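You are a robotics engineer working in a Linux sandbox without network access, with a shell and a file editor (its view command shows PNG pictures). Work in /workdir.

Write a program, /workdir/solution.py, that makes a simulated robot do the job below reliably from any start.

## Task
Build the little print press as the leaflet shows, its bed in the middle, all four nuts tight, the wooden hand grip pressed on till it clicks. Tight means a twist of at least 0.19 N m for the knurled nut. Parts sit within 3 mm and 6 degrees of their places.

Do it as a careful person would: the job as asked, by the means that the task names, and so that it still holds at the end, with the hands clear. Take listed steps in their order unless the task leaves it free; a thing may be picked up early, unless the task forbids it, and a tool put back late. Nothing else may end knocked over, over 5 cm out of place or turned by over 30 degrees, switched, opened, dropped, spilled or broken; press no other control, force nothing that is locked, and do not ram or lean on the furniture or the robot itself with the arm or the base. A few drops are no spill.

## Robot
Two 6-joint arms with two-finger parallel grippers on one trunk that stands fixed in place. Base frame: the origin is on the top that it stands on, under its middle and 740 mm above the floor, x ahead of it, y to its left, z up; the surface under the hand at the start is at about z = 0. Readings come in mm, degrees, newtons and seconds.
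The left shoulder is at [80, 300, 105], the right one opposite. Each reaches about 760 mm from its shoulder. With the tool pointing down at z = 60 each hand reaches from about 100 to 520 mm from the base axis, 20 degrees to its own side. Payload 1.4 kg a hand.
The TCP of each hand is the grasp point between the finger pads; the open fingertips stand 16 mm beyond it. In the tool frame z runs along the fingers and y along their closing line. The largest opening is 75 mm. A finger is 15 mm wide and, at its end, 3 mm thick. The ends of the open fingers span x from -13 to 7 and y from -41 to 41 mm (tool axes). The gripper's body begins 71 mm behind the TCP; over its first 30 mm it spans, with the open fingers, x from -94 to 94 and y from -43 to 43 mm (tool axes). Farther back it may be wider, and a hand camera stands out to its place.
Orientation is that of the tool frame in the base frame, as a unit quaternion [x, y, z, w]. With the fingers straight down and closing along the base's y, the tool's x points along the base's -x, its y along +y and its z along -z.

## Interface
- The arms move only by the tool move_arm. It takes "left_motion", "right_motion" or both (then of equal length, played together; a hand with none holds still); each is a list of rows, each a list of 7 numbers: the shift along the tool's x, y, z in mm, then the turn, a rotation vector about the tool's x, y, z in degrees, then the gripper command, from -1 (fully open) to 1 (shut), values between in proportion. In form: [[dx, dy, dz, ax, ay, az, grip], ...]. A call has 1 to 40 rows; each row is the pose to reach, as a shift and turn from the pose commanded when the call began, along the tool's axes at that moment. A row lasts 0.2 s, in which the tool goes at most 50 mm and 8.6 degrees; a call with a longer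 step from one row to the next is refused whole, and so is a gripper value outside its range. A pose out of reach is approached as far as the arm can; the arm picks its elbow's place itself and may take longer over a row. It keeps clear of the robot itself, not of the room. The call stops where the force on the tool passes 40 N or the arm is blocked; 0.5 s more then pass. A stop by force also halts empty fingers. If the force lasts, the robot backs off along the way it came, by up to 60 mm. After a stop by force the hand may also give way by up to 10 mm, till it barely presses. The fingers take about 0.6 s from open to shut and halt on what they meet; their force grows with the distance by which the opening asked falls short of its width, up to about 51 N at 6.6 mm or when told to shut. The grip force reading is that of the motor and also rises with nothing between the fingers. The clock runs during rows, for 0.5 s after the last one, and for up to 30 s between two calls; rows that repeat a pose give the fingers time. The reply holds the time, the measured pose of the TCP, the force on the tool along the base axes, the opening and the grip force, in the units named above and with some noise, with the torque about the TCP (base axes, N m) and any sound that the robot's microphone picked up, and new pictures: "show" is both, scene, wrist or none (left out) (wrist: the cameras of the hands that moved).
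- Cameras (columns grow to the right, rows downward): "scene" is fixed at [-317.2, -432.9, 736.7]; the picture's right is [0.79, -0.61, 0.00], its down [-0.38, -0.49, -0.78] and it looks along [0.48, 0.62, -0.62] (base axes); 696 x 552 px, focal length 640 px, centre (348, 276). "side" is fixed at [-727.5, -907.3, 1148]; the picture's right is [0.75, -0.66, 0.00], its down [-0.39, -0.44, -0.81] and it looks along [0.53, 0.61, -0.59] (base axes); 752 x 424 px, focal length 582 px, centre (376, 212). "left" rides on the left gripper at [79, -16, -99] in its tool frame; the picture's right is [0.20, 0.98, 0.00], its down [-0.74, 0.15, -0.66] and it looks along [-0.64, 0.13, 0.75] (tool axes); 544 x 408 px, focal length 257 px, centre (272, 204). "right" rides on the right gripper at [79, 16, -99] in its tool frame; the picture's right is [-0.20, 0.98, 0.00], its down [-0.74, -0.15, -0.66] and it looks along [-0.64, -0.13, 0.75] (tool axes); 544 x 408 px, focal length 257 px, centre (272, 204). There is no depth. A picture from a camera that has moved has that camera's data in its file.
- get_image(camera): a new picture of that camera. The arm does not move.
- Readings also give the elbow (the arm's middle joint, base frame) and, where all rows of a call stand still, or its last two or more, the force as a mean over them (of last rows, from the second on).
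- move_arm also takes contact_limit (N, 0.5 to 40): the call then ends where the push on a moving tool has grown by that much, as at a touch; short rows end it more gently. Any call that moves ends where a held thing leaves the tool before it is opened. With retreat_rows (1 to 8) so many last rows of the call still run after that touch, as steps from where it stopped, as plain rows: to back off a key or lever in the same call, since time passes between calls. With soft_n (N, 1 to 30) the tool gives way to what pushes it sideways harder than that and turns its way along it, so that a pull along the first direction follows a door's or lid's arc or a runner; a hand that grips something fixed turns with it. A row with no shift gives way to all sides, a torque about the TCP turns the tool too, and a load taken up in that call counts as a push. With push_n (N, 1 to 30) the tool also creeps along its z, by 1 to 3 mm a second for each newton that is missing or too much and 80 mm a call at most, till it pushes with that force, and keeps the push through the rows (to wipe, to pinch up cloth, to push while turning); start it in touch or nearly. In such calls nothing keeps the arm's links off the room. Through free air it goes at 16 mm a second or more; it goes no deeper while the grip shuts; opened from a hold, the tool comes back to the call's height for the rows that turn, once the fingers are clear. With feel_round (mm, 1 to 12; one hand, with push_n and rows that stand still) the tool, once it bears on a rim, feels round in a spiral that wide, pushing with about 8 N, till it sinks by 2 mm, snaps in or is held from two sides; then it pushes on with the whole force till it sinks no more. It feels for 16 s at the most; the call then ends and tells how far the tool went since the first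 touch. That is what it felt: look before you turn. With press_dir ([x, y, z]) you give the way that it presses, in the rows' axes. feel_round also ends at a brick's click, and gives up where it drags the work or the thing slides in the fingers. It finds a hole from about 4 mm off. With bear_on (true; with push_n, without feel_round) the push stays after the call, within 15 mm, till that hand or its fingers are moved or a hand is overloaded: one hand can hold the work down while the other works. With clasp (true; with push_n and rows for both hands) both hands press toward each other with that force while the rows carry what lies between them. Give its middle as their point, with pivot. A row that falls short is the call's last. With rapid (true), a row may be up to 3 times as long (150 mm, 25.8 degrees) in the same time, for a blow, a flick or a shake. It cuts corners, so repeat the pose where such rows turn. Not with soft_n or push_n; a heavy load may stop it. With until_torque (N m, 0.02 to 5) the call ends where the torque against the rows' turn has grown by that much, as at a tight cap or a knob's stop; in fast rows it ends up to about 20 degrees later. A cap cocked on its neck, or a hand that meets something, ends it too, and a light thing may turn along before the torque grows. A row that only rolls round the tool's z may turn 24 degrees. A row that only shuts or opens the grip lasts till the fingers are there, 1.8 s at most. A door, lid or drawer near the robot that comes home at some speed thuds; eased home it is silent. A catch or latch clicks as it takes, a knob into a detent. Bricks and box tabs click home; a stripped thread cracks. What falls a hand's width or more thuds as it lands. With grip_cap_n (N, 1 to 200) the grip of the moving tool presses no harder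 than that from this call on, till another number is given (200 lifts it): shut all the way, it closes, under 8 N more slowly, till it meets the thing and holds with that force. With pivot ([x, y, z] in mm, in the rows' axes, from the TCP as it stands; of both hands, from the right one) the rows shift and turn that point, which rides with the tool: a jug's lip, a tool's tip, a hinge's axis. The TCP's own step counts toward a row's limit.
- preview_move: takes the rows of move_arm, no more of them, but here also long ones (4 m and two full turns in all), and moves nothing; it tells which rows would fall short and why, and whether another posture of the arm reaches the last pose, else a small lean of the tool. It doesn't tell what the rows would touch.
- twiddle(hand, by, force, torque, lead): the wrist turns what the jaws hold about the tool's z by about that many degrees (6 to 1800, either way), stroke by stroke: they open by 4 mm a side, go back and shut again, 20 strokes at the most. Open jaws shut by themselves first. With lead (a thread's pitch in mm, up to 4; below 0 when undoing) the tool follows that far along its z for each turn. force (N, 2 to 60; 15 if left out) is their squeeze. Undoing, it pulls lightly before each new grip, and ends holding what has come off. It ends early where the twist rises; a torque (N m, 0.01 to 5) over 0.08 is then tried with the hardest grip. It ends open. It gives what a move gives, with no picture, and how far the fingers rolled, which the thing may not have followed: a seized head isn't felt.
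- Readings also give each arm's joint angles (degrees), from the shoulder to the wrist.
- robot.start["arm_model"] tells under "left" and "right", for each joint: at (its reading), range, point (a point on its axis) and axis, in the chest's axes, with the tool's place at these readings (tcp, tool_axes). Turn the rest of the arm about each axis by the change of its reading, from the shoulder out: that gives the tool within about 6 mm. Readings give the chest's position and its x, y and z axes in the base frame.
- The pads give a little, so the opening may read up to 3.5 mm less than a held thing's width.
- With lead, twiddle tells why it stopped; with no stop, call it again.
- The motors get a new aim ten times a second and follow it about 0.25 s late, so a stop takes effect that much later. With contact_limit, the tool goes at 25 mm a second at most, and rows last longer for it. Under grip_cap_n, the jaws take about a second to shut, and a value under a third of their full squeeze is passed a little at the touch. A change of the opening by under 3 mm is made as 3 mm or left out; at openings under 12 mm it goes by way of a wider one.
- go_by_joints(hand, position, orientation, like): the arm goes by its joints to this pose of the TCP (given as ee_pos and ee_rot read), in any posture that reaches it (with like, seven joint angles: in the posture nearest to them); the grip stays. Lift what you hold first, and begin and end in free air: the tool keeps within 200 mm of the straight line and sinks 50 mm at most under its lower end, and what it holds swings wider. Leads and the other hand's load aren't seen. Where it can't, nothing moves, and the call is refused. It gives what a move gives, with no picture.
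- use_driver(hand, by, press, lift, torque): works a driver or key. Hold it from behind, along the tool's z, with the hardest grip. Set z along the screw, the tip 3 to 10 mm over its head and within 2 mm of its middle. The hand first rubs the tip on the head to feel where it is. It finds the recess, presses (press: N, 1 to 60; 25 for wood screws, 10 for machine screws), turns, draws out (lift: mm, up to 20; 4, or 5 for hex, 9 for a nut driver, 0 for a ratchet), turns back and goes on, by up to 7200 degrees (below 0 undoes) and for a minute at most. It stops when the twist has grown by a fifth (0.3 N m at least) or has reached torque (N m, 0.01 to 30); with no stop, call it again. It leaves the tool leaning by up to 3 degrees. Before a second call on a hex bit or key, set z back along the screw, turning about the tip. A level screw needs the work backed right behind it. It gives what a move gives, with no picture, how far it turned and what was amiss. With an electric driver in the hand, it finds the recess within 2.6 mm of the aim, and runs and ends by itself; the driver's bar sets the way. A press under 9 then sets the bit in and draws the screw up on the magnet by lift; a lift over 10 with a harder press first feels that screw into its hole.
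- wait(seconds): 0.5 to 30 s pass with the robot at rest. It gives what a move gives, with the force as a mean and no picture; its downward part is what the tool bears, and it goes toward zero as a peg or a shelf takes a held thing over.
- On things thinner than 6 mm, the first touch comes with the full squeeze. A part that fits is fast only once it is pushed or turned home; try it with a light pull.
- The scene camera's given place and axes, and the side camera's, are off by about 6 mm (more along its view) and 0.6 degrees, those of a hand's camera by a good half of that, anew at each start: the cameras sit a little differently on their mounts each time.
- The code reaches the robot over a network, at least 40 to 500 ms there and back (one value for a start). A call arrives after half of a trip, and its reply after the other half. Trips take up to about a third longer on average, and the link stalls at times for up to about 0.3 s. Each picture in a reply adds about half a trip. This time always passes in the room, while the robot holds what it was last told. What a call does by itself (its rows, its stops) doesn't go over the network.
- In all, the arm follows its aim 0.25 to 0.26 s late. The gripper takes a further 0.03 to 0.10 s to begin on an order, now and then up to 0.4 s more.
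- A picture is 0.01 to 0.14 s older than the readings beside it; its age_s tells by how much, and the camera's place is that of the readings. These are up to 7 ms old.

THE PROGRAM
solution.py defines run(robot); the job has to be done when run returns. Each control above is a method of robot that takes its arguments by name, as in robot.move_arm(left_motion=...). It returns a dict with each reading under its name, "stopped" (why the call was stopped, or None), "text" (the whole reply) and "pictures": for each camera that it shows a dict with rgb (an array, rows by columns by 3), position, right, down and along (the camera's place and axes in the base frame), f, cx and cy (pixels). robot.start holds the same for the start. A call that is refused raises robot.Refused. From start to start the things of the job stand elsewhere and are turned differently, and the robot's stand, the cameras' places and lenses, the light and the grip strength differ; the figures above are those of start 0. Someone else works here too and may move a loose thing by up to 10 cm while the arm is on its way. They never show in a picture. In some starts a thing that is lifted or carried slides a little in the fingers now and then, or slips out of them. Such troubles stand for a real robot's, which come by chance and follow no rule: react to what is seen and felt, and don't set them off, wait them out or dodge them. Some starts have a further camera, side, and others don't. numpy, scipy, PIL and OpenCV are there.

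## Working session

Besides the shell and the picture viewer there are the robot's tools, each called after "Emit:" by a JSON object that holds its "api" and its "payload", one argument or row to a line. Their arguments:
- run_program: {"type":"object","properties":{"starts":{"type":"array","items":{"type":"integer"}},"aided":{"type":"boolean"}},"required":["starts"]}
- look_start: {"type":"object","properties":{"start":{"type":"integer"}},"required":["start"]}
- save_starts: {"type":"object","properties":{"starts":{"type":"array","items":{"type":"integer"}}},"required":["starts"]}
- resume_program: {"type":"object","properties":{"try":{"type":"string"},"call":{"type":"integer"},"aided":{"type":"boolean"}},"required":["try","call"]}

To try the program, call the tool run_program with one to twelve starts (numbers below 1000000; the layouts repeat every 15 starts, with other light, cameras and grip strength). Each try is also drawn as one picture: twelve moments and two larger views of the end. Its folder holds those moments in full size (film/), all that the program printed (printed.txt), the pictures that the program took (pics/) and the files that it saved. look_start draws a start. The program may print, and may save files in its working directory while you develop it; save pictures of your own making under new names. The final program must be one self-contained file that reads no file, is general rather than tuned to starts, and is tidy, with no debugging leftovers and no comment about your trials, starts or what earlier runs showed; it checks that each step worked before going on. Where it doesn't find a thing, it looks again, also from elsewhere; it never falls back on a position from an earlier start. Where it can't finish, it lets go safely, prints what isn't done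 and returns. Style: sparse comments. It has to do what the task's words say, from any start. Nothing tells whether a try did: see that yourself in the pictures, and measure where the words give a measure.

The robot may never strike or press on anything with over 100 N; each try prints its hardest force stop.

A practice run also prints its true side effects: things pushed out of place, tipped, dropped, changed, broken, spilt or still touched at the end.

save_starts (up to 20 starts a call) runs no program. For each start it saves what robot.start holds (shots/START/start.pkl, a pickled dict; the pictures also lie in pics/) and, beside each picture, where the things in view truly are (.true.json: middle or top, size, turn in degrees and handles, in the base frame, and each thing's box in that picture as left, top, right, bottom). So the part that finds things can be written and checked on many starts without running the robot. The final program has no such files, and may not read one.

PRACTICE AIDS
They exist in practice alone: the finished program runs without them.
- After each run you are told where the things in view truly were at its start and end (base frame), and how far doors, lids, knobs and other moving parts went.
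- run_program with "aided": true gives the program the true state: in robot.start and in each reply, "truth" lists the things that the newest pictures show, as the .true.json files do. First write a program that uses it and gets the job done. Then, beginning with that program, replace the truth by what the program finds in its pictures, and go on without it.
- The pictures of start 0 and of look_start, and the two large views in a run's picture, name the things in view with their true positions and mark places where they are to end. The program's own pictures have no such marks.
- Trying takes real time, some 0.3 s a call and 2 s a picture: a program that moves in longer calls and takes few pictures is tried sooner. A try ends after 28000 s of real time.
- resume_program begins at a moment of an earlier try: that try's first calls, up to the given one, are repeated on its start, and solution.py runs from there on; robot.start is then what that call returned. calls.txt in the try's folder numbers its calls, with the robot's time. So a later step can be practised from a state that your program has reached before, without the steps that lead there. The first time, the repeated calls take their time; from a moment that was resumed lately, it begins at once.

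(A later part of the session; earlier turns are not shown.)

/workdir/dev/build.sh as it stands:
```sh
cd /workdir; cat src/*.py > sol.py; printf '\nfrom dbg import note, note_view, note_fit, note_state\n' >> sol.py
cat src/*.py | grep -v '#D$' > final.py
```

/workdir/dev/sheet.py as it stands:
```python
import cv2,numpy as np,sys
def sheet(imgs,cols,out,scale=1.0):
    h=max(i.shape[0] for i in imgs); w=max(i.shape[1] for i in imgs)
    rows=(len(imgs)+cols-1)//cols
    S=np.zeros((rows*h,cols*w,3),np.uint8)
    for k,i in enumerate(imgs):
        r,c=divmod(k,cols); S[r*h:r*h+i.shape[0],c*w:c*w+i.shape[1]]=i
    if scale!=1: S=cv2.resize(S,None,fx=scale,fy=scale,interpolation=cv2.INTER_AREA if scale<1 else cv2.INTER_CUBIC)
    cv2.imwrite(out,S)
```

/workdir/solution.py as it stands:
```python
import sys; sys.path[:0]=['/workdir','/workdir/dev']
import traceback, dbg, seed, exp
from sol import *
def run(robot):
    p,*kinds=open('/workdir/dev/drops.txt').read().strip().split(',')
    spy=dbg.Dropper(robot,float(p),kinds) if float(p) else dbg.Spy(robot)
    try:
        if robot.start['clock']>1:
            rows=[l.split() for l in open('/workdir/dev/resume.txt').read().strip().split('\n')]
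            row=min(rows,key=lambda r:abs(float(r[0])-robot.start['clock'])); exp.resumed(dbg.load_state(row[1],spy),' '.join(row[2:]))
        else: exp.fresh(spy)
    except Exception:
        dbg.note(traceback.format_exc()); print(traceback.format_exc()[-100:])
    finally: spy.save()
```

Emit:
{"api": "resume_program", "payload": {
  "try": "044_start208",
  "call": 233,
  "aided": true
}}

```text
start 208: the program ran to its end; ended at 579 s after 69 calls; force stops 0; side effects: none; picture: runs/045_start208/film.png
truly, at the start (base frame, mm): press base middle [339.0, 238.0, 55.0], turned -178.0 degrees; short bearing block middle [191.0, 533.0, 11.0], turned -95.0 degrees; short bearing block middle [170.0, 465.0, 11.0], turned -129.0 degrees; tall bearing block middle [288.0, 667.0, 19.0], turned 152.0 degrees; tall bearing block middle [251.0, 433.0, 19.0], turned 145.0 degrees; yoke middle [536.0, 490.0, 10.0], turned -136.0 degrees; yoke middle [291.0, 526.0, 10.0], turned 151.0 degrees; plain steel roller middle [225.0, -15.0, 22.0], turned 90.0 degrees; brass drive roller middle [285.0, -25.0, 22.0], turned 90.0 degrees; white guide roller middle [340.0, -15.0, 21.0], turned 90.0 degrees; white guide roller middle [404.0, 5.0, 11.0], turned -100.0 degrees; press bed middle [370.0, 516.0, 17.0], turned -3.0 degrees; lino block middle [155.0, 245.0, 4.0], turned -3.0 degrees; knurled nut middle [522.0, -204.0, 8.0], turned -59.0 degrees; knurled nut middle [315.0, -155.0, 8.0], turned 3.0 degrees; knurled nut middle [385.0, -134.0, 8.0], turned -58.0 degrees
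truly, at the end (base frame, mm): press base middle [339.0, 238.0, 55.0], turned -178.0 degrees; short bearing block middle [391.0, 239.0, 25.0], turned -178.0 degrees; short bearing block middle [287.0, 236.0, 25.0], turned 2.0 degrees; tall bearing block middle [288.0, 667.0, 19.0], turned 152.0 degrees; tall bearing block middle [251.0, 433.0, 19.0], turned 145.0 degrees; yoke middle [536.0, 490.0, 10.0], turned -136.0 degrees; yoke middle [291.0, 526.0, 10.0], turned 151.0 degrees; plain steel roller middle [340.0, 237.0, 31.0], turned 176.0 degrees; brass drive roller middle [285.0, -24.0, 22.0], turned 90.0 degrees; white guide roller middle [337.0, 303.0, 38.0], turned -179.0 degrees; white guide roller middle [341.0, 173.0, 38.0], turned -179.0 degrees; press bed middle [370.0, 516.0, 17.0], turned -3.0 degrees; lino block middle [155.0, 245.0, 4.0], turned -3.0 degrees; knurled nut middle [522.0, -204.0, 8.0], turned -59.0 degrees; knurled nut middle [315.0, -155.0, 8.0], turned 3.0 degrees; knurled nut middle [385.0, -134.0, 8.0], turned -58.0 degrees
['bed', 'lino block', 'tall bearing block', 'brass roller', 'yoke', 'nut', 'hand grip', 'bed in the middle']
```

Emit:
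{"api": "resume_program", "payload": {
  "try": "044_start207",
  "call": 520,
  "aided": true
}}

```text
start 207: the program ran to its end; ended at 918 s after 51 calls; force stops 0; side effects: none; picture: runs/046_start207/film.png
truly, at the start (base frame, mm): press base middle [238.0, -9.0, 55.0], turned 124.0 degrees; short bearing block middle [236.0, 141.0, 11.0], turned 110.0 degrees; short bearing block middle [125.0, 158.0, 11.0], turned 16.0 degrees; tall bearing block middle [313.0, 218.0, 19.0], turned 179.0 degrees; tall bearing block middle [262.0, 369.0, 19.0], turned 161.0 degrees; yoke middle [151.0, 314.0, 10.0], turned 172.0 degrees; yoke middle [373.0, 449.0, 10.0], turned 104.0 degrees; plain steel roller middle [225.0, -215.0, 22.0], turned 90.0 degrees; brass drive roller middle [285.0, -225.0, 22.0], turned 90.0 degrees; white guide roller middle [353.0, -230.0, 11.0], turned 95.0 degrees; white guide roller middle [390.0, -215.0, 21.0], turned 90.0 degrees; press bed middle [369.0, 303.0, 17.0], turned 1.0 degrees; lino block middle [503.0, 319.0, 4.0], turned -167.0 degrees; knurled nut middle [456.0, -375.0, 8.0], turned 145.0 degrees; knurled nut middle [307.0, -347.0, 8.0], turned 32.0 degrees; knurled nut middle [152.0, -347.0, 8.0], turned -71.0 degrees
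truly, at the end (base frame, mm): press base middle [238.0, -9.0, 55.0], turned 124.0 degrees; short bearing block middle [267.0, -53.0, 25.0], turned 124.0 degrees; short bearing block middle [209.0, 34.0, 25.0], turned -56.0 degrees; tall bearing block middle [209.0, 34.0, 55.0], turned -56.0 degrees; tall bearing block middle [267.0, -53.0, 55.0], turned -56.0 degrees; yoke middle [268.0, -52.0, 85.0], turned 124.0 degrees; yoke middle [208.0, 34.0, 85.0], turned -56.0 degrees; plain steel roller middle [238.0, -11.0, 31.0], turned 133.0 degrees; brass drive roller middle [243.0, -17.0, 70.0], turned 166.0 degrees; white guide roller middle [292.0, 28.0, 38.0], turned 30.0 degrees; white guide roller middle [183.0, -45.0, 38.0], turned -148.0 degrees; press bed middle [237.0, -10.0, 48.0], turned -56.0 degrees; lino block middle [237.0, -10.0, 53.0], turned 124.0 degrees; knurled nut middle [456.0, -375.0, 8.0], turned 145.0 degrees; knurled nut middle [307.0, -347.0, 8.0], turned 32.0 degrees; knurled nut middle [152.0, -347.0, 8.0], turned -71.0 degrees
['nut', 'hand grip', 'bed in the middle']
```

```bash
cd /workdir; grep -E "DROP|TROUBLE|found|PLAN|inspect|GRIP|LEFT" runs/045_start208/out.txt | cut -c1-190; echo; cut -c1-170 runs/046_start207/out.txt | head -60
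```

```text
[239 443] PLAN steel roller right cost 10.07 from [251.38  10.2   14.45] to [250.   90.   12.9] grip [35.  0. 10.] 0.00 False 0 0
[243 461] PLAN steel roller left cost 14.35 from [251.38   7.85  17.99] to [310.   90.   12.9] grip [-42.66   0.    10.03] 50.00 False 1 0
[257 499] GRIP steel roller gap 25.20 off [-0.14  0.92  0.26]
[268 521] PLAN steel roller left cost 0.69 from [311.68  89.21  12.9 ] to [341.7  232.08  30.96] grip [-3.75  0.   11.64] 22.00 True 0 0
[281 540] GRIP steel roller gap 25.20 off [ 1.22 -0.38  0.78]
[300 574] inspect steel roller True [ 1.91 -0.81  0.57] [1.91 0.98 1.05] 0.60
[300 574] LEFT ['bed', 'lino block', 'tall bearing block', 'brass roller', 'yoke', 'nut', 'hand grip', 'bed in the middle']

[520 0] PLAN yoke right cost 2.29 from [260.99 -50.06  64.95] to [263.79 -49.98  74.7 ] grip [-24.59   0.    24.9 ] 15.00 True 0 0
[524 843] view 1 right tcp [232.86 -78.7  158.37] gap 74.90 q [49.  0.  6. 72. -1. 18.]
[524 843]    measure yoke q 0.89 c -0.01 s 0.68 [261.5 -52.6  58.1] yaw -145.7 far 229
[524 843]    measure press base q 0.85 c 0.36 s 0.40 [234.   -7.7   0.9] yaw 124.5 far 282
[524 843]    learn press base d [-0.56 -0.11  0.52] [-0.08  0.   -0.09] strain 0.2
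[524 843]    anew yoke q 0.31 c 0.25 s 0.37 [276.7  76.6  -0.8] yaw 145.6 far 340
[524 843]    anew* yoke q 0.87 c 0.99 s 0.12 [308.6 119.  -40.8] yaw 56.1 far 406
[524 843]    anew yoke q 0.41 c 0.40 s 0.17 [292.6  94.2   0.1] yaw 49.1 far 357
[524 843]    anew* yoke q 0.90 c 0.99 s 0.13 [304.6 111.4 -28.7] yaw 57.1 far 392
[524 843]    anew brass roller q 0.79 c 0.94 s 0.13 [285.4  48.1   7.7] yaw -93.5 far 322
[524 843]    anew* yoke q 0.87 c 0.81 s 0.27 [261.5  60.3   6.5] yaw 139.7 far 320
[524 843]    anew* yoke q 0.37 c 0.24 s 0.41 [259.4  50.2  25. ] yaw 149.1 far 300
[524 843]    anew* yoke q 0.55 c 0.54 s 0.45 [250.   32.6  71.8] yaw 130.6 far 253
[524 843]    anew* yoke q 0.00 c 0.00 s 0.00 [307.9  49.9   3.4] yaw 38.1 far 336
[524 843]    anew* yoke q 0.37 c 0.23 s 0.22 [332.2  47.2   3.8] yaw 118.3 far 347
[524 843]    anew yoke q 0.92 c 0.73 s 0.07 [313.4  52.1  -0.9] yaw 38.6 far 343
[524 843]    anew* yoke q 0.00 c 0.00 s 0.00 [299.1  39.   14. ] yaw 40.0 far 319
[524 843]    anew* yoke q 0.64 c 0.05 s 0.22 [307.1  28.8  31.6] yaw 120.5 far 306
[524 843]    anew* yoke q 0.60 c 0.58 s 0.66 [254.8  -5.   79. ] yaw 41.8 far 229
[524 843]    anew* yoke q 0.49 c 0.16 s 0.39 [292.   17.8  51.1] yaw 122.7 far 279
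[524 843]    anew* yoke q 0.52 c 0.32 s 0.70 [272.9  11.3  55.6] yaw 130.5 far 263
[524 843]    anew yoke q 0.93 c 0.90 s 0.07 [304.3  55.9  -0.6] yaw 20.3 far 341
[524 843]    anew yoke q 0.39 c 0.04 s 0.41 [328.1  61.7  -0.6] yaw 132.2 far 355
[524 843]    anew* yoke q 0.89 c 0.93 s 0.37 [302.   40.9  23.1] yaw 127.8 far 315
[528 855] view 2 right tcp [287.76 -96.09 171.71] gap 74.90 q [ 20. -20.  35.  46.  24.  96.]
[528 855]    measure yoke q 0.92 c -0.00 s 0.44 [263.1 -50.2  58.9] yaw -145.5 far 236
[528 855]    measure press base q 0.85 c 0.84 s 0.45 [234.5  -7.    0.6] yaw 124.5 far 301
[528 855]    learn press base d [-0.1  -0.93  0.17] [-0.2   0.15 -0.02] strain 0.3
[528 855]    anew* yoke q 0.98 c 0.78 s 0.88 [254.6  10.6  70.1] yaw 21.4 far 241
[528 855]    anew* yoke q 0.98 c 0.78 s 0.88 [254.5  10.5  70.3] yaw 21.4 far 241
[528 855]    anew* yoke q 0.98 c 0.78 s 0.88 [254.6  10.5  70.2] yaw 21.4 far 241
[528 855]    anew* yoke q 0.98 c 0.78 s 0.88 [254.5  10.4  70.4] yaw 21.5 far 241
[528 855]    anew* yoke q 0.73 c 1.00 s 0.64 [259.2  17.   58.4] yaw 18.1 far 255
[528 855]    anew* yoke q 0.68 c 1.00 s 0.60 [257.8  17.4  57. ] yaw 16.0 far 256
[528 855]    anew* yoke q 0.59 c 0.93 s 0.65 [256.1  14.8  61.9] yaw 15.1 far 250
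[528 855]    anew* yoke q 0.60 c 0.37 s 0.66 [248.7  -4.1  86.5] yaw 121.6 far 220
[528 855]    anew yoke q 0.00 c 0.00 s 0.00 [265.1  41.2  13.7] yaw 10.9 far 306
[528 855]    anew yoke q 0.00 c 0.00 s 0.00 [265.5  45.9  14. ] yaw -0.0 far 307
[528 855]    anew brass roller q 0.00 c 0.00 s 0.00 [261.2  42.7  26.9] yaw 180.0 far 294
[528 855]    learn yoke d [-0.  0. -0.] [-0. -0.  0.] strain 0.0
[528 855] found yoke [254.57  10.54  70.18] 21.40  [-0.45 -0.09  0.89]
[528 855] PLAN yoke right cost 3.84 from [254.57  10.54  70.18] to [263.77 -49.86  74.77] grip [ 8.34  0.   23.53] 50.00 True 0 0
[532 866] view 3 right tcp [242.67  14.14 153.75] gap 74.90 q [ 63.  13.  -7.  68. -18.  38.]
[532 866]    measure press base q 0.86 c 0.76 s 0.27 [233.   -6.7   0.9] yaw 124.8 far 237
[532 866]    learn press base d [0.77 0.33 0.52] [-0.08 -0.21  0.23] strain 0.6
[532 866]    anew* yoke q 0.69 c 0.53 s 0.90 [223.5  10.2  95.8] yaw 125.3 far 151
[532 866]    anew* yoke q 0.83 c 0.79 s 0.07 [298.1  16.4  22.3] yaw 31.4 far 255
[532 866]    anew* yoke q 1.00 c 0.78 s 0.08 [306.   19.8  15.8] yaw 26.0 far 266
[532 866]    anew* yoke q 0.90 c 0.72 s 0.11 [311.6  20.6   6.1] yaw 21.8 far 277
[532 866]    anew* yoke q 0.00 c 0.00 s 0.00 [315.5  20.5   4. ] yaw 20.0 far 281
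[532 866]    anew* yoke q 0.68 c 0.69 s 0.96 [253.2   9.4  70.8] yaw 22.1 far 189
[532 866]    anew yoke q 0.00 c 0.00 s 0.00 [318.8  21.3  -0. ] yaw 20.0 far 286
[532 866]    anew* yoke q 0.74 c 0.59 s 0.37 [269.6   3.7  46.6] yaw 31.7 far 217
[532 866]    anew yoke q 0.73 c 0.71 s 0.08 [318.6  20.3   1.1] yaw 27.3 far 285
[532 866]    anew* yoke q 0.92 c 0.37 s 0.39 [287.7   6.2   4.8] yaw 109.6 far 262
[532 866]    anew* yoke q 0.96 c 0.75 s 0.97 [255.2  10.1  70.6] yaw 21.8 far 190
[532 866]    learn yoke d [ 0.  0. -0.] [ 0.  0. -0.] strain 0.0
[532 866] found yoke [255.17  10.06  70.6 ] 21.76  [-0.45 -0.09  0.89]
[532 866]    anew yoke q 0.53 c -0.03 s 1.00 [342.5 284.2  -1.8] yaw 90.3 far 422
[532 866] PLAN yoke right cost 3.84 from [255.17  10.06  70.6 ] to [263.76 -49.93  74.73] grip [ 8.34  0.   23.53] 50.00 True 0 0
```

```bash
cd /workdir; sh dev/build.sh; rm -rf src_046; cp -r src src_046; python dev/lint.py final.py | head -20; grep -n -E "#D|note\(|note_|dbg|open\(|truth|pickle|import " final.py; echo; grep -n "#" final.py | cut -c1-170; wc final.py; awk 'length>140' final.py | wc -l; sed -n 1,40p final.py; cp final.py solution.py; cp final.py final_047.py
```

```text
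unused y in prism
unused box in cages
unused drum in cages
unused yaw in genexpr
unused way in ways_down
unused paint in cues
unused inward in weigh_colour
unused back in jacobian
unused masses in gravity_load
unused side in finger_outline
unused marks in may
unused side in mask
unused rim in __init__
unused back in occluders
unused missing in search
unused labels in patches
unused blurred in adopt
unused same in on_table
unused neck in on_table
unused leans in on_table
2:import collections
3:import functools
4:import itertools
5:import re
7:import cv2
8:import numpy as np
9:from scipy import ndimage
10:from scipy.spatial.transform import Rotation

13:# ---------------------------------------------------------------- geometry (mm, 4x4 poses)
225:# ---------------------------------------------------------------- the kit
327:                # A heavy roller is taken by its end only where nothing else will do.
352:            # A plate can only be turned past its edge if it is let go a little above the table.
396:# How short of their seats these are let go, and how much more is allowed.
416:# Paints that can be taken for each other.
420:# ---------------------------------------------------------------- pictures
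426:# How much a pixel looks like each paint, from log(R/G), log(B/G) and log(G) less those of the table.
611:        # One that has strayed onto a neighbour is mostly hidden by it.
635:            # Shading makes rods look thinner or thicker: that is the seventh unknown.
640:                # The samples of one edge share part of their error.
711:# ---------------------------------------------------------------- the arms' build
717:# The four middle joints with the hand drawn up, and drawn in.
719:# A finger's cross-sections: z, front x, back x, thickness.
722:# The balls by which the robot itself reckons a finger.
724:# Balls round the arm: the joint that carries each, its centre and its radius.
895:        # The gap to its own body is known well, so it needs less to spare.
905:        # Near its ends a way may be as tight as they are, but overlap only what they overlap.
933:        # Else grow a tree of ways from each end till the two meet.
950:# ---------------------------------------------------------------- moving an arm
960:# What is unknown of an arm: joint offsets, give under weight, passing errors (degrees), the camera's seat.
1052:            # Part of what the arm fell short by will last: allow for it in the next move.
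1106:# ---------------------------------------------------------------- knowing where things are
1269:        # A weak fit of a loose thing may be a false one: ask more of it, and leave room to take its step back.
1319:        # On the press, one part's outline is much like another's: the paint has to match too.
1356:        # Beyond the things the table may end at a wall.
1361:                # The steel roller is hard to tell from the wood that it mirrors: check the next cradle for it.
1504:        # From afar, what lies right beside its like is the same one seen again.
1551:# ---------------------------------------------------------------- choosing grips and views
1832:# ---------------------------------------------------------------- the job
1841:    # -- getting about
1874:    # -- looking
1959:    # -- picking up and putting down
1969:            # From afar, the ways in which it may lie are hard to tell apart.
2006:            # A small part shows its distance only from close by, but then better than the arm's readings do.
2107:    # -- fitting
2130:        # One camera judges least well along its line of sight: later tries go mostly that way.
2150:                # A part that is well within its guides slides the last bit by itself.
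2257:        # Let the wrist unwind before the fingers open.
2318:        # The bed lags behind the soft arm: allow for that as the last slide has shown.
2341:    # -- the order of things
2396:            # The nuts are gone over a second time, since one may ease as its neighbour is tightened.
  2415  15679 124468 final.py
3
"""Assemble the little print press with two soft arms, guided by the hand cameras."""
import collections
import functools
import itertools
import re

import cv2
import numpy as np
from scipy import ndimage
from scipy.spatial.transform import Rotation


# ---------------------------------------------------------------- geometry (mm, 4x4 poses)

EYE = np.eye(3)
UP = EYE[2]
RNG = np.random.default_rng(0)


def pose(rot=EYE, pos=(0, 0, 0)):
    m = np.eye(4)
    m[:3, :3], m[:3, 3] = rot, pos
    return m


def shift(x=0.0, y=0.0, z=0.0):
    return pose(pos=(x, y, z))


def turn(axis, degrees):
    c, s = np.cos(np.radians(degrees)), np.sin(np.radians(degrees))
    i, j = (axis + 1) % 3, (axis + 2) % 3
    m = np.eye(4)
    m[i, i], m[i, j], m[j, i], m[j, j] = c, -s, s, c
    return m


def flat(x, y, z, yaw):
    return shift(x, y, z) @ turn(2, yaw)
```

Emit:
{"api": "run_program", "payload": {
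  "starts": [1000,1001,1002,1003,1004,1005,1006,1007,1008,1009,1010,1011],
  "aided": false
}}

```text
start 1000: the program ran to its end; ended at 1722 s after 1146 calls; force stops 0; side effects: none; picture: runs/047_start1000/film.png
truly, at the start (base frame, mm): press base middle [304.0, -207.0, 55.0], turned -85.0 degrees; short bearing block middle [138.0, -132.0, 11.0], turned -29.0 degrees; short bearing block middle [463.0, -271.0, 11.0], turned -15.0 degrees; tall bearing block middle [345.0, -42.0, 19.0], turned -44.0 degrees; tall bearing block middle [237.0, 280.0, 19.0], turned 83.0 degrees; yoke middle [176.0, 137.0, 10.0], turned 140.0 degrees; yoke middle [439.0, -66.0, 10.0], turned 143.0 degrees; plain steel roller middle [225.0, -415.0, 22.0], turned 90.0 degrees; brass drive roller middle [285.0, -425.0, 22.0], turned 90.0 degrees; white guide roller middle [360.0, -424.0, 11.0], turned -8.0 degrees; white guide roller middle [390.0, -415.0, 21.0], turned 90.0 degrees; press bed middle [370.0, 110.0, 17.0], turned 0.0 degrees; lino block middle [198.0, -41.0, 4.0], turned -2.0 degrees; knurled nut middle [494.0, -575.0, 8.0], turned 0.0 degrees; knurled nut middle [342.0, -529.0, 8.0], turned 5.0 degrees; knurled nut middle [133.0, -645.0, 8.0], turned 85.0 degrees
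truly, at the end (base frame, mm): press base middle [304.0, -207.0, 55.0], turned -85.0 degrees; short bearing block middle [309.0, -260.0, 25.0], turned -85.0 degrees; short bearing block middle [300.0, -156.0, 25.0], turned -85.0 degrees; tall bearing block middle [300.0, -155.0, 55.0], turned -85.0 degrees; tall bearing block middle [309.0, -259.0, 55.0], turned -86.0 degrees; yoke middle [300.0, -155.0, 85.0], turned 94.0 degrees; yoke middle [309.0, -259.0, 85.0], turned 94.0 degrees; plain steel roller middle [304.0, -207.0, 31.0], turned 95.0 degrees; brass drive roller middle [304.0, -199.0, 70.0], turned 25.0 degrees; white guide roller middle [239.0, -213.0, 38.0], turned 5.0 degrees; white guide roller middle [369.0, -201.0, 39.0], turned 5.0 degrees; press bed middle [305.0, -207.0, 48.0], turned -85.0 degrees; lino block middle [305.0, -206.0, 53.0], turned -85.0 degrees; knurled nut middle [328.0, -153.0, 102.0], turned 63.0 degrees; knurled nut middle [272.0, -158.0, 102.0], turned 133.0 degrees; knurled nut middle [281.0, -261.0, 102.0], turned 72.0 degrees
Trouble: the white guide roller has slipped.
Trouble: the yoke has slipped.
The press is built.

start 1001: the program ran to its end; ended at 1657 s after 1130 calls; force stops 0; side effects: none; picture: runs/047_start1001/film.png
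truly, at the start (base frame, mm): press base middle [287.0, 86.0, 55.0], turned 93.0 degrees; short bearing block middle [81.0, 112.0, 11.0], turned 121.0 degrees; short bearing block middle [154.0, 248.0, 11.0], turned 0.0 degrees; tall bearing block middle [292.0, 581.0, 19.0], turned -21.0 degrees; tall bearing block middle [205.0, 448.0, 19.0], turned 26.0 degrees; yoke middle [208.0, 218.0, 10.0], turned -34.0 degrees; yoke middle [119.0, 453.0, 10.0], turned -130.0 degrees; plain steel roller middle [175.0, -115.0, 22.0], turned 90.0 degrees; brass drive roller middle [235.0, -125.0, 22.0], turned 90.0 degrees; white guide roller middle [272.0, -124.0, 11.0], turned -5.0 degrees; white guide roller middle [308.0, -136.0, 11.0], turned 141.0 degrees; press bed middle [320.0, 410.0, 17.0], turned 0.0 degrees; lino block middle [313.0, 237.0, 4.0], turned -17.0 degrees; knurled nut middle [93.0, -134.0, 8.0], turned -50.0 degrees; knurled nut middle [433.0, -242.0, 8.0], turned -113.0 degrees; knurled nut middle [405.0, -155.0, 8.0], turned -163.0 degrees
truly, at the end (base frame, mm): press base middle [287.0, 87.0, 55.0], turned 92.0 degrees; short bearing block middle [285.0, 138.0, 25.0], turned -87.0 degrees; short bearing block middle [289.0, 34.0, 25.0], turned -87.0 degrees; tall bearing block middle [290.0, 35.0, 55.0], turned -87.0 degrees; tall bearing block middle [285.0, 139.0, 55.0], turned -88.0 degrees; yoke middle [289.0, 34.0, 85.0], turned -88.0 degrees; yoke middle [284.0, 139.0, 85.0], turned 92.0 degrees; plain steel roller middle [288.0, 86.0, 31.0], turned 8.0 degrees; brass drive roller middle [288.0, 78.0, 70.0], turned 178.0 degrees; white guide roller middle [221.0, 84.0, 38.0], turned 2.0 degrees; white guide roller middle [351.0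, 90.0, 39.0], turned 3.0 degrees; press bed middle [286.0, 87.0, 48.0], turned -88.0 degrees; lino block middle [285.0, 87.0, 53.0], turned 92.0 degrees; knurled nut middle [257.0, 137.0, 102.0], turned -71.0 degrees; knurled nut middle [313.0, 140.0, 102.0], turned -90.0 degrees; knurled nut middle [317.0, 36.0, 102.0], turned -80.0 degrees
Trouble: the lino block has slipped.
The press is built.

start 1002: the program ran to its end; ended at 1627 s after 1108 calls; force stops 0; side effects: none; picture: runs/047_start1002/film.png
truly, at the start (base frame, mm): press base middle [238.0, -9.0, 55.0], turned 124.0 degrees; short bearing block middle [236.0, 141.0, 11.0], turned 110.0 degrees; short bearing block middle [125.0, 158.0, 11.0], turned 16.0 degrees; tall bearing block middle [313.0, 218.0, 19.0], turned 179.0 degrees; tall bearing block middle [262.0, 369.0, 19.0], turned 161.0 degrees; yoke middle [151.0, 314.0, 10.0], turned 172.0 degrees; yoke middle [373.0, 449.0, 10.0], turned 104.0 degrees; plain steel roller middle [225.0, -215.0, 22.0], turned 90.0 degrees; brass drive roller middle [285.0, -225.0, 22.0], turned 90.0 degrees; white guide roller middle [353.0, -230.0, 11.0], turned 95.0 degrees; white guide roller middle [390.0, -215.0, 21.0], turned 90.0 degrees; press bed middle [369.0, 303.0, 17.0], turned 1.0 degrees; lino block middle [503.0, 319.0, 4.0], turned -167.0 degrees; knurled nut middle [456.0, -375.0, 8.0], turned 145.0 degrees; knurled nut middle [307.0, -347.0, 8.0], turned 32.0 degrees; knurled nut middle [152.0, -347.0, 8.0], turned -71.0 degrees
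truly, at the end (base frame, mm): press base middle [238.0, -9.0, 55.0], turned 124.0 degrees; short bearing block middle [267.0, -53.0, 25.0], turned 124.0 degrees; short bearing block middle [209.0, 34.0, 25.0], turned -56.0 degrees; tall bearing block middle [208.0, 34.0, 55.0], turned -56.0 degrees; tall bearing block middle [267.0, -53.0, 55.0], turned 124.0 degrees; yoke middle [267.0, -53.0, 85.0], turned 124.0 degrees; yoke middle [208.0, 34.0, 85.0], turned -57.0 degrees; plain steel roller middle [237.0, -9.0, 31.0], turned -56.0 degrees; brass drive roller middle [242.0, -17.0, 70.0], turned -57.0 degrees; white guide roller middle [292.0, 28.0, 38.0], turned 24.0 degrees; white guide roller middle [184.0, -45.0, 38.0], turned 16.0 degrees; press bed middle [237.0, -10.0, 48.0], turned -56.0 degrees; lino block middle [238.0, -10.0, 53.0], turned 124.0 degrees; knurled nut middle [244.0, -68.0, 103.0], turned -81.0 degrees; knurled nut middle [186.0, 18.0, 102.0], turned 64.0 degrees; knurled nut middle [290.0, -37.0, 103.0], turned 143.0 degrees
Trouble: the nut is not where it was.
The press is built.

start 1003: the program ran to its end; ended at 1599 s after 1131 calls; force stops 0; side effects: none; picture: runs/047_start1003/film.png
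truly, at the start (base frame, mm): press base middle [339.0, 238.0, 55.0], turned -178.0 degrees; short bearing block middle [191.0, 533.0, 11.0], turned -95.0 degrees; short bearing block middle [170.0, 465.0, 11.0], turned -129.0 degrees; tall bearing block middle [288.0, 667.0, 19.0], turned 152.0 degrees; tall bearing block middle [251.0, 433.0, 19.0], turned 145.0 degrees; yoke middle [536.0, 490.0, 10.0], turned -136.0 degrees; yoke middle [291.0, 526.0, 10.0], turned 151.0 degrees; plain steel roller middle [225.0, -15.0, 22.0], turned 90.0 degrees; brass drive roller middle [285.0, -25.0, 22.0], turned 90.0 degrees; white guide roller middle [340.0, -15.0, 21.0], turned 90.0 degrees; white guide roller middle [404.0, 5.0, 11.0], turned -100.0 degrees; press bed middle [370.0, 516.0, 17.0], turned -3.0 degrees; lino block middle [155.0, 245.0, 4.0], turned -3.0 degrees; knurled nut middle [522.0, -204.0, 8.0], turned -59.0 degrees; knurled nut middle [315.0, -155.0, 8.0], turned 3.0 degrees; knurled nut middle [385.0, -134.0, 8.0], turned -58.0 degrees
truly, at the end (base frame, mm): press base middle [339.0, 238.0, 55.0], turned -178.0 degrees; short bearing block middle [286.0, 236.0, 25.0], turned -178.0 degrees; short bearing block middle [391.0, 239.0, 25.0], turned 2.0 degrees; tall bearing block middle [286.0, 237.0, 55.0], turned 2.0 degrees; tall bearing block middle [390.0, 240.0, 55.0], turned 2.0 degrees; yoke middle [391.0, 239.0, 85.0], turned -179.0 degrees; yoke middle [286.0, 236.0, 85.0], turned 2.0 degrees; plain steel roller middle [338.0, 238.0, 31.0], turned 55.0 degrees; brass drive roller middle [329.0, 238.0, 70.0], turned 85.0 degrees; white guide roller middle [337.0, 303.0, 38.0], turned -88.0 degrees; white guide roller middle [341.0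, 173.0, 38.0], turned 92.0 degrees; press bed middle [339.0, 238.0, 48.0], turned -178.0 degrees; lino block middle [340.0, 237.0, 53.0], turned -178.0 degrees; knurled nut middle [287.0, 209.0, 102.0], turned -29.0 degrees; knurled nut middle [391.0, 212.0, 102.0], turned 33.0 degrees; knurled nut middle [286.0, 264.0, 102.0], turned -24.0 degrees
The press is built.

start 1004: the program ran to its end; ended at 2064 s after 1301 calls; force stops 0; side effects: none; picture: runs/047_start1004/film.png
truly, at the start (base frame, mm): press base middle [358.0, -203.0, 55.0], turned 171.0 degrees; short bearing block middle [180.0, -258.0, 11.0], turned 77.0 degrees; short bearing block middle [133.0, 3.0, 11.0], turned -4.0 degrees; tall bearing block middle [263.0, 78.0, 19.0], turned 36.0 degrees; tall bearing block middle [66.0, 94.0, 19.0], turned -50.0 degrees; yoke middle [420.0, -47.0, 10.0], turned 0.0 degrees; yoke middle [204.0, 11.0, 10.0], turned -173.0 degrees; plain steel roller middle [225.0, -415.0, 22.0], turned 90.0 degrees; brass drive roller middle [285.0, -425.0, 22.0], turned 90.0 degrees; white guide roller middle [323.0, -400.0, 11.0], turned -69.0 degrees; white guide roller middle [366.0, -435.0, 11.0], turned -25.0 degrees; press bed middle [371.0, 116.0, 17.0], turned 6.0 degrees; lino block middle [111.0, -178.0, 4.0], turned 48.0 degrees; knurled nut middle [369.0, -550.0, 8.0], turned 107.0 degrees; knurled nut middle [81.0, -599.0, 8.0], turned 105.0 degrees; knurled nut middle [313.0, -665.0, 8.0], turned -143.0 degrees
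truly, at the end (base frame, mm): press base middle [358.0, -203.0, 55.0], turned 171.0 degrees; short bearing block middle [408.0, -211.0, 25.0], turned 171.0 degrees; short bearing block middle [306.0, -194.0, 25.0], turned -9.0 degrees; tall bearing block middle [410.0, -212.0, 55.0], turned -9.0 degrees; tall bearing block middle [306.0, -195.0, 55.0], turned -9.0 degrees; yoke middle [409.0, -212.0, 85.0], turned -9.0 degrees; yoke middle [306.0, -194.0, 85.0], turned 171.0 degrees; plain steel roller middle [358.0, -202.0, 31.0], turned 170.0 degrees; brass drive roller middle [349.0, -203.0, 70.0], turned -10.0 degrees; white guide roller middle [347.0, -267.0, 38.0], turned -99.0 degrees; white guide roller middle [369.0, -139.0, 38.0], turned 81.0 degrees; press bed middle [358.0, -202.0, 48.0], turned -10.0 degrees; lino block middle [357.0, -202.0, 53.0], turned -10.0 degrees; knurled nut middle [302.0, -223.0, 102.0], turned 106.0 degrees; knurled nut middle [404.0, -239.0, 102.0], turned 104.0 degrees; knurled nut middle [413.0, -184.0, 102.0], turned 17.0 degrees
Trouble: the tall bearing block has slipped.
Trouble: the nut has slipped.
Trouble: the nut has slipped.
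The press is built.

start 1005: the program ran to its end; ended at 2346 s after 1234 calls; force stops 0; side effects: none; picture: runs/047_start1005/film.png
truly, at the start (base frame, mm): press base middle [228.0, 177.0, 55.0], turned -38.0 degrees; short bearing block middle [472.0, 516.0, 11.0], turned -27.0 degrees; short bearing block middle [438.0, 357.0, 11.0], turned 109.0 degrees; tall bearing block middle [223.0, 540.0, 19.0], turned 27.0 degrees; tall bearing block middle [268.0, 354.0, 19.0], turned 97.0 degrees; yoke middle [313.0, 669.0, 10.0], turned -159.0 degrees; yoke middle [255.0, 443.0, 10.0], turned -19.0 degrees; plain steel roller middle [225.0, -15.0, 22.0], turned 90.0 degrees; brass drive roller middle [285.0, -25.0, 22.0], turned 90.0 degrees; white guide roller middle [358.0, 1.0, 11.0], turned 54.0 degrees; white guide roller middle [390.0, -15.0, 21.0], turned 90.0 degrees; press bed middle [370.0, 510.0, 17.0], turned 0.0 degrees; lino block middle [106.0, 473.0, 4.0], turned -6.0 degrees; knurled nut middle [600.0, -161.0, 8.0], turned -23.0 degrees; knurled nut middle [143.0, -82.0, 8.0], turned 162.0 degrees; knurled nut middle [461.0, -111.0, 8.0], turned -164.0 degrees
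truly, at the end (base frame, mm): press base middle [228.0, 177.0, 55.0], turned -38.0 degrees; short bearing block middle [187.0, 209.0, 25.0], turned 142.0 degrees; short bearing block middle [270.0, 145.0, 25.0], turned -38.0 degrees; tall bearing block middle [187.0, 209.0, 55.0], turned 142.0 degrees; tall bearing block middle [270.0, 145.0, 55.0], turned -38.0 degrees; yoke middle [187.0, 209.0, 85.0], turned -38.0 degrees; yoke middle [270.0, 144.0, 85.0], turned 142.0 degrees; plain steel roller middle [229.0, 176.0, 31.0], turned -171.0 degrees; brass drive roller middle [235.0, 172.0, 70.0], turned -131.0 degrees; white guide roller middle [268.0, 229.0, 39.0], turned -128.0 degrees; white guide roller middle [189.0, 125.0, 38.0], turned -129.0 degrees; press bed middle [229.0, 178.0, 48.0], turned 143.0 degrees; lino block middle [229.0, 178.0, 53.0], turned 143.0 degrees; knurled nut middle [204.0, 231.0, 102.0], turned 30.0 degrees; knurled nut middle [252.0, 123.0, 102.0], turned 33.0 degrees; knurled nut middle [170.0, 187.0, 102.0], turned -109.0 degrees
The press is built.

start 1006: the program ran to its end; ended at 1669 s after 1086 calls; force stops 0; side effects: none; picture: runs/047_start1006/film.png
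truly, at the start (base frame, mm): press base middle [199.0, -79.0, 55.0], turned -83.0 degrees; short bearing block middle [357.0, -84.0, 11.0], turned 68.0 degrees; short bearing block middle [280.0, 62.0, 11.0], turned -63.0 degrees; tall bearing block middle [-32.0, 271.0, 19.0], turned -145.0 degrees; tall bearing block middle [390.0, 223.0, 19.0], turned -30.0 degrees; yoke middle [161.0, 64.0, 10.0], turned -41.0 degrees; yoke middle [241.0, 437.0, 10.0], turned -58.0 degrees; plain steel roller middle [175.0, -265.0, 22.0], turned 90.0 degrees; brass drive roller middle [235.0, -275.0, 22.0], turned 90.0 degrees; white guide roller middle [274.0, -252.0, 11.0], turned -171.0 degrees; white guide roller middle [315.0, -249.0, 11.0], turned 167.0 degrees; press bed middle [315.0, 268.0, 17.0], turned -3.0 degrees; lino block middle [342.0, 134.0, 4.0], turned 63.0 degrees; knurled nut middle [367.0, -532.0, 8.0], turned -56.0 degrees; knurled nut middle [36.0, -423.0, 8.0], turned -10.0 degrees; knurled nut middle [433.0, -429.0, 8.0], turned -107.0 degrees
truly, at the end (base frame, mm): press base middle [199.0, -79.0, 55.0], turned -83.0 degrees; short bearing block middle [193.0, -27.0, 25.0], turned 97.0 degrees; short bearing block middle [205.0, -131.0, 25.0], turned -84.0 degrees; tall bearing block middle [204.0, -132.0, 55.0], turned 96.0 degrees; tall bearing block middle [193.0, -27.0, 55.0], turned -84.0 degrees; yoke middle [205.0, -132.0, 85.0], turned -84.0 degrees; yoke middle [193.0, -27.0, 85.0], turned -84.0 degrees; plain steel roller middle [200.0, -80.0, 31.0], turned -74.0 degrees; brass drive roller middle [200.0, -88.0, 70.0], turned -172.0 degrees; white guide roller middle [134.0, -87.0, 38.0], turned -173.0 degrees; white guide roller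 middle [263.0, -71.0, 38.0], turned -173.0 degrees; press bed middle [200.0, -80.0, 48.0], turned -83.0 degrees; lino block middle [200.0, -79.0, 53.0], turned 96.0 degrees; knurled nut middle [220.0, -24.0, 102.0], turned 10.0 degrees; knurled nut middle [177.0, -134.0, 102.0], turned -27.0 degrees; knurled nut middle [232.0, -128.0, 102.0], turned -101.0 degrees
The press is built.

start 1007: the program ran to its end; ended at 1541 s after 1107 calls; force stops 0; side effects: none; picture: runs/047_start1007/film.png
truly, at the start (base frame, mm): press base middle [348.0, 7.0, 55.0], turned -84.0 degrees; short bearing block middle [142.0, 121.0, 11.0], turned -83.0 degrees; short bearing block middle [321.0, -106.0, 11.0], turned 81.0 degrees; tall bearing block middle [248.0, 306.0, 19.0], turned -124.0 degrees; tall bearing block middle [315.0, 122.0, 19.0], turned -95.0 degrees; yoke middle [219.0, 409.0, 10.0], turned 36.0 degrees; yoke middle [515.0, 278.0, 10.0], turned 132.0 degrees; plain steel roller middle [225.0, -215.0, 22.0], turned 90.0 degrees; brass drive roller middle [285.0, -225.0, 22.0], turned 90.0 degrees; white guide roller middle [325.0, -235.0, 11.0], turned 163.0 degrees; white guide roller middle [360.0, -217.0, 11.0], turned 8.0 degrees; press bed middle [370.0, 310.0, 17.0], turned 0.0 degrees; lino block middle [174.0, 189.0, 4.0], turned 144.0 degrees; knurled nut middle [422.0, -299.0, 8.0], turned -39.0 degrees; knurled nut middle [310.0, -467.0, 8.0], turned -163.0 degrees; knurled nut middle [414.0, -490.0, 8.0], turned 64.0 degrees
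truly, at the end (base frame, mm): press base middle [348.0, 8.0, 55.0], turned -84.0 degrees; short bearing block middle [353.0, -45.0, 25.0], turned -84.0 degrees; short bearing block middle [342.0, 60.0, 25.0], turned 96.0 degrees; tall bearing block middle [353.0, -45.0, 55.0], turned -84.0 degrees; tall bearing block middle [342.0, 59.0, 55.0], turned -84.0 degrees; yoke middle [354.0, -44.0, 85.0], turned -84.0 degrees; yoke middle [342.0, 60.0, 85.0], turned 96.0 degrees; plain steel roller middle [347.0, 8.0, 31.0], turned 132.0 degrees; brass drive roller middle [349.0, -1.0, 70.0], turned 9.0 degrees; white guide roller middle [412.0, 14.0, 38.0], turned 6.0 degrees; white guide roller middle [283.0, 1.0, 38.0], turned -173.0 degrees; press bed middle [348.0, 8.0, 48.0], turned -84.0 degrees; lino block middle [349.0, 8.0, 53.0], turned 96.0 degrees; knurled nut middle [381.0, -41.0, 102.0], turned -117.0 degrees; knurled nut middle [325.0, -47.0, 102.0], turned -102.0 degrees; knurled nut middle [314.0, 56.0, 102.0], turned 127.0 degrees
The press is built.

start 1008: the program ran to its end; ended at 1987 s after 1045 calls; force stops 0; side effects: none; picture: runs/047_start1008/film.png
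truly, at the start (base frame, mm): press base middle [330.0, 34.0, 55.0], turned -3.0 degrees; short bearing block middle [178.0, 31.0, 11.0], turned -22.0 degrees; short bearing block middle [465.0, 311.0, 11.0], turned -144.0 degrees; tall bearing block middle [272.0, 474.0, 19.0], turned 133.0 degrees; tall bearing block middle [455.0, 40.0, 19.0], turned -180.0 degrees; yoke middle [172.0, 271.0, 10.0], turned 127.0 degrees; plain steel roller middle [225.0, -215.0, 22.0], turned 90.0 degrees; brass drive roller middle [285.0, -225.0, 22.0], turned 90.0 degrees; white guide roller middle [361.0, -203.0, 11.0], turned 42.0 degrees; white guide roller middle [390.0, -215.0, 21.0], turned 90.0 degrees; press bed middle [370.0, 310.0, 17.0], turned 0.0 degrees; lino block middle [143.0, 128.0, 4.0], turned 167.0 degrees; knurled nut middle [443.0, -386.0, 8.0], turned 100.0 degrees; knurled nut middle [387.0, -328.0, 8.0], turned -69.0 degrees; knurled nut middle [168.0, -147.0, 8.0], turned 129.0 degrees; knurled nut middle [168.0, -43.0, 8.0], turned -147.0 degrees
truly, at the end (base frame, mm): press base middle [330.0, 34.0, 55.0], turned -3.0 degrees; short bearing block middle [278.0, 37.0, 25.0], turned -3.0 degrees; short bearing block middle [382.0, 31.0, 25.0], turned 177.0 degrees; tall bearing block middle [277.0, 37.0, 55.0], turned -3.0 degrees; tall bearing block middle [382.0, 31.0, 55.0], turned 177.0 degrees; yoke middle [382.0, 31.0, 85.0], turned 177.0 degrees; yoke middle [278.0, 37.0, 85.0], turned -3.0 degrees; plain steel roller middle [331.0, 34.0, 31.0], turned 169.0 degrees; brass drive roller middle [321.0, 35.0, 70.0], turned 43.0 degrees; white guide roller middle [334.0, 99.0, 38.0], turned 87.0 degrees; white guide roller middle [327.0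, -30.0, 38.0], turned 87.0 degrees; press bed middle [330.0, 35.0, 48.0], turned 177.0 degrees; lino block middle [330.0, 34.0, 53.0], turned 177.0 degrees; knurled nut middle [380.0, 4.0, 102.0], turned 80.0 degrees; knurled nut middle [277.0, 9.0, 102.0], turned -84.0 degrees; knurled nut middle [383.0, 60.0, 102.0], turned 140.0 degrees
The press is built.

start 1009: the program ran to its end; ended at 1579 s after 1047 calls; force stops 0; side effects: none; picture: runs/047_start1009/film.png
truly, at the start (base frame, mm): press base middle [300.0, 113.0, 55.0], turned -89.0 degrees; short bearing block middle [166.0, 216.0, 11.0], turned 22.0 degrees; short bearing block middle [406.0, 293.0, 11.0], turned 176.0 degrees; tall bearing block middle [82.0, 515.0, 19.0], turned 112.0 degrees; tall bearing block middle [205.0, 463.0, 19.0], turned 173.0 degrees; yoke middle [186.0, 361.0, 10.0], turned 66.0 degrees; yoke middle [445.0, 436.0, 10.0], turned -173.0 degrees; plain steel roller middle [225.0, -65.0, 22.0], turned 90.0 degrees; brass drive roller middle [285.0, -75.0, 22.0], turned 90.0 degrees; white guide roller middle [326.0, -79.0, 11.0], turned -50.0 degrees; white guide roller middle [366.0, -59.0, 11.0], turned 4.0 degrees; press bed middle [376.0, 458.0, 17.0], turned 1.0 degrees; lino block middle [243.0, 261.0, 4.0], turned 99.0 degrees; knurled nut middle [157.0, 81.0, 8.0], turned -75.0 degrees; knurled nut middle [500.0, -274.0, 8.0], turned -81.0 degrees; knurled nut middle [72.0, -50.0, 8.0], turned 65.0 degrees
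truly, at the end (base frame, mm): press base middle [300.0, 113.0, 55.0], turned -89.0 degrees; short bearing block middle [301.0, 61.0, 25.0], turned -89.0 degrees; short bearing block middle [299.0, 165.0, 25.0], turned 91.0 degrees; tall bearing block middle [301.0, 61.0, 55.0], turned 91.0 degrees; tall bearing block middle [300.0, 165.0, 55.0], turned 90.0 degrees; yoke middle [300.0, 60.0, 85.0], turned 91.0 degrees; yoke middle [299.0, 165.0, 85.0], turned 90.0 degrees; plain steel roller middle [300.0, 113.0, 31.0], turned -160.0 degrees; brass drive roller middle [301.0, 104.0, 70.0], turned -179.0 degrees; white guide roller middle [365.0, 114.0, 38.0], turned 1.0 degrees; white guide roller middle [235.0, 113.0, 38.0], turned 1.0 degrees; press bed middle [299.0, 113.0, 48.0], turned -89.0 degrees; lino block middle [299.0, 114.0, 53.0], turned 91.0 degrees; knurled nut middle [272.0, 164.0, 102.0], turned -134.0 degrees; knurled nut middle [329.0, 61.0, 102.0], turned -80.0 degrees; knurled nut middle [328.0, 165.0, 102.0], turned -21.0 degrees
The press is built.

start 1010: the program ran to its end; ended at 1801 s after 1211 calls; force stops 0; side effects: none; picture: runs/047_start1010/film.png
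truly, at the start (base frame, mm): press base middle [295.0, 100.0, 55.0], turned -90.0 degrees; short bearing block middle [385.0, -18.0, 11.0], turned 68.0 degrees; short bearing block middle [95.0, 426.0, 11.0], turned -103.0 degrees; tall bearing block middle [228.0, 282.0, 19.0], turned -84.0 degrees; tall bearing block middle [239.0, 397.0, 19.0], turned 98.0 degrees; yoke middle [275.0, 235.0, 10.0], turned -96.0 degrees; yoke middle [166.0, 526.0, 10.0], turned 59.0 degrees; plain steel roller middle [225.0, -115.0, 22.0], turned 90.0 degrees; brass drive roller middle [285.0, -125.0, 22.0], turned 90.0 degrees; white guide roller middle [323.0, -110.0, 11.0], turned 96.0 degrees; white guide roller middle [363.0, -112.0, 11.0], turned -175.0 degrees; press bed middle [370.0, 410.0, 17.0], turned 0.0 degrees; lino block middle [359.0, 262.0, 4.0], turned 176.0 degrees; knurled nut middle [321.0, -261.0, 8.0], turned 162.0 degrees; knurled nut middle [474.0, -99.0, 8.0], turned -21.0 degrees; knurled nut middle [179.0, -348.0, 8.0], turned -96.0 degrees
truly, at the end (base frame, mm): press base middle [295.0, 100.0, 55.0], turned -90.0 degrees; short bearing block middle [296.0, 152.0, 25.0], turned 90.0 degrees; short bearing block middle [296.0, 48.0, 25.0], turned -90.0 degrees; tall bearing block middle [295.0, 48.0, 55.0], turned -90.0 degrees; tall bearing block middle [295.0, 153.0, 55.0], turned 90.0 degrees; yoke middle [296.0, 48.0, 85.0], turned -90.0 degrees; yoke middle [295.0, 153.0, 85.0], turned -91.0 degrees; plain steel roller middle [296.0, 100.0, 31.0], turned 86.0 degrees; brass drive roller middle [295.0, 92.0, 70.0], turned 92.0 degrees; white guide roller middle [360.0, 99.0, 38.0], turned 0.0 degrees; white guide roller middle [230.0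, 101.0, 38.0], turned 180.0 degrees; press bed middle [297.0, 100.0, 48.0], turned -91.0 degrees; lino block middle [296.0, 100.0, 53.0], turned -91.0 degrees; knurled nut middle [323.0, 48.0, 102.0], turned -139.0 degrees; knurled nut middle [267.0, 48.0, 102.0], turned 19.0 degrees; knurled nut middle [323.0, 152.0, 102.0], turned 63.0 degrees
The press is built.

start 1011: the program ran to its end; ended at 1685 s after 1172 calls; force stops 0; side effects: none; picture: runs/047_start1011/film.png
truly, at the start (base frame, mm): press base middle [201.0, 27.0, 55.0], turned -111.0 degrees; short bearing block middle [141.0, -127.0, 11.0], turned 76.0 degrees; short bearing block middle [233.0, 372.0, 11.0], turned -22.0 degrees; tall bearing block middle [154.0, 366.0, 19.0], turned 142.0 degrees; tall bearing block middle [249.0, 224.0, 19.0], turned -63.0 degrees; yoke middle [381.0, 139.0, 10.0], turned -120.0 degrees; yoke middle [79.0, 445.0, 10.0], turned -119.0 degrees; plain steel roller middle [225.0, -215.0, 22.0], turned 90.0 degrees; brass drive roller middle [285.0, -225.0, 22.0], turned 90.0 degrees; white guide roller middle [340.0, -215.0, 21.0], turned 90.0 degrees; white guide roller middle [374.0, -235.0, 11.0], turned 169.0 degrees; press bed middle [365.0, 305.0, 17.0], turned 0.0 degrees; lino block middle [385.0, -75.0, 4.0], turned 3.0 degrees; knurled nut middle [442.0, -84.0, 8.0], turned 164.0 degrees; knurled nut middle [383.0, -440.0, 8.0], turned -120.0 degrees; knurled nut middle [308.0, -330.0, 8.0], turned 79.0 degrees
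truly, at the end (base frame, mm): press base middle [201.0, 27.0, 55.0], turned -111.0 degrees; short bearing block middle [182.0, -21.0, 25.0], turned 68.0 degrees; short bearing block middle [220.0, 76.0, 25.0], turned -112.0 degrees; tall bearing block middle [181.0, -22.0, 55.0], turned -111.0 degrees; tall bearing block middle [220.0, 76.0, 55.0], turned -111.0 degrees; yoke middle [219.0, 76.0, 85.0], turned -111.0 degrees; yoke middle [182.0, -22.0, 85.0], turned 69.0 degrees; plain steel roller middle [202.0, 28.0, 31.0], turned 125.0 degrees; brass drive roller middle [203.0, 35.0, 70.0], turned 160.0 degrees; white guide roller middle [140.0, 51.0, 39.0], turned -21.0 degrees; white guide roller middle [261.0, 4.0, 38.0], turned -21.0 degrees; press bed middle [200.0, 28.0, 48.0], turned -111.0 degrees; lino block middle [200.0, 29.0, 53.0], turned 69.0 degrees; knurled nut middle [246.0, 65.0, 102.0], turned -159.0 degrees; knurled nut middle [193.0, 86.0, 102.0], turned -85.0 degrees; knurled nut middle [156.0, -11.0, 102.0], turned 55.0 degrees
Trouble: the short bearing block is not where it was.
The press is built.
```

```bash
cd /workdir; ls runs/047_start1000 runs/047_start1000/film; tail -5 runs/047_start1000/calls.txt; cat dev/ends.py; for s in runs/047_start10*; do echo $s $(ls $s/pics | wc -l) $(grep -c -i -E "snap|click" $s/calls.txt); done; ls runs/047_start1000/pics | tail -5
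```

```text
runs/047_start1000:
calls.txt
film
film.png
pics
printed.txt
solution.py

runs/047_start1000/film:
00_0s.png
01_50s.png
02_101s.png
03_164s.png
04_248s.png
05_393s.png
06_634s.png
07_780s.png
08_963s.png
09_1189s.png
10_1467s.png
11_1722s.png
1142 1715.1 s move_arm
1143 1716.2 s wait
1144 1716.3 s get_image
1145 1717.4 s preview_move
1146 1721.6 s move_arm
import sys,cv2,glob; sys.path.insert(0,'/workdir/dev')
from sheet import sheet
ims=[]
for run in sorted(glob.glob(f'/workdir/runs/{sys.argv[1]}*')):
    fs=sorted(glob.glob(run+'/film/*.png')); a,b=cv2.imread(fs[0]),cv2.imread(fs[-1])
    cols=(a.max((0,2))>0).nonzero()[0]
    im=cv2.hconcat([a[:,cols[0]:cols[-1]],b[:,cols[0]:cols[-1]]]); cv2.putText(im,run.split('start')[-1],(5,30),0,1,(0,255,0),2); ims.append(cv2.resize(im,(1008,400)))
sheet(ims,2,'/workdir/v/a.png',float(sys.argv[2]) if len(sys.argv)>2 else .8)
runs/047_start1000 360 0
runs/047_start1001 366 0
runs/047_start1002 350 0
runs/047_start1003 346 0
runs/047_start1004 412 0
runs/047_start1005 366 0
runs/047_start1006 334 0
runs/047_start1007 348 0
runs/047_start1008 332 0
runs/047_start1009 336 0
runs/047_start1010 372 0
runs/047_start1011 376 0
975_right.png
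983_right.json
983_right.png
991_right.json
991_right.png
```

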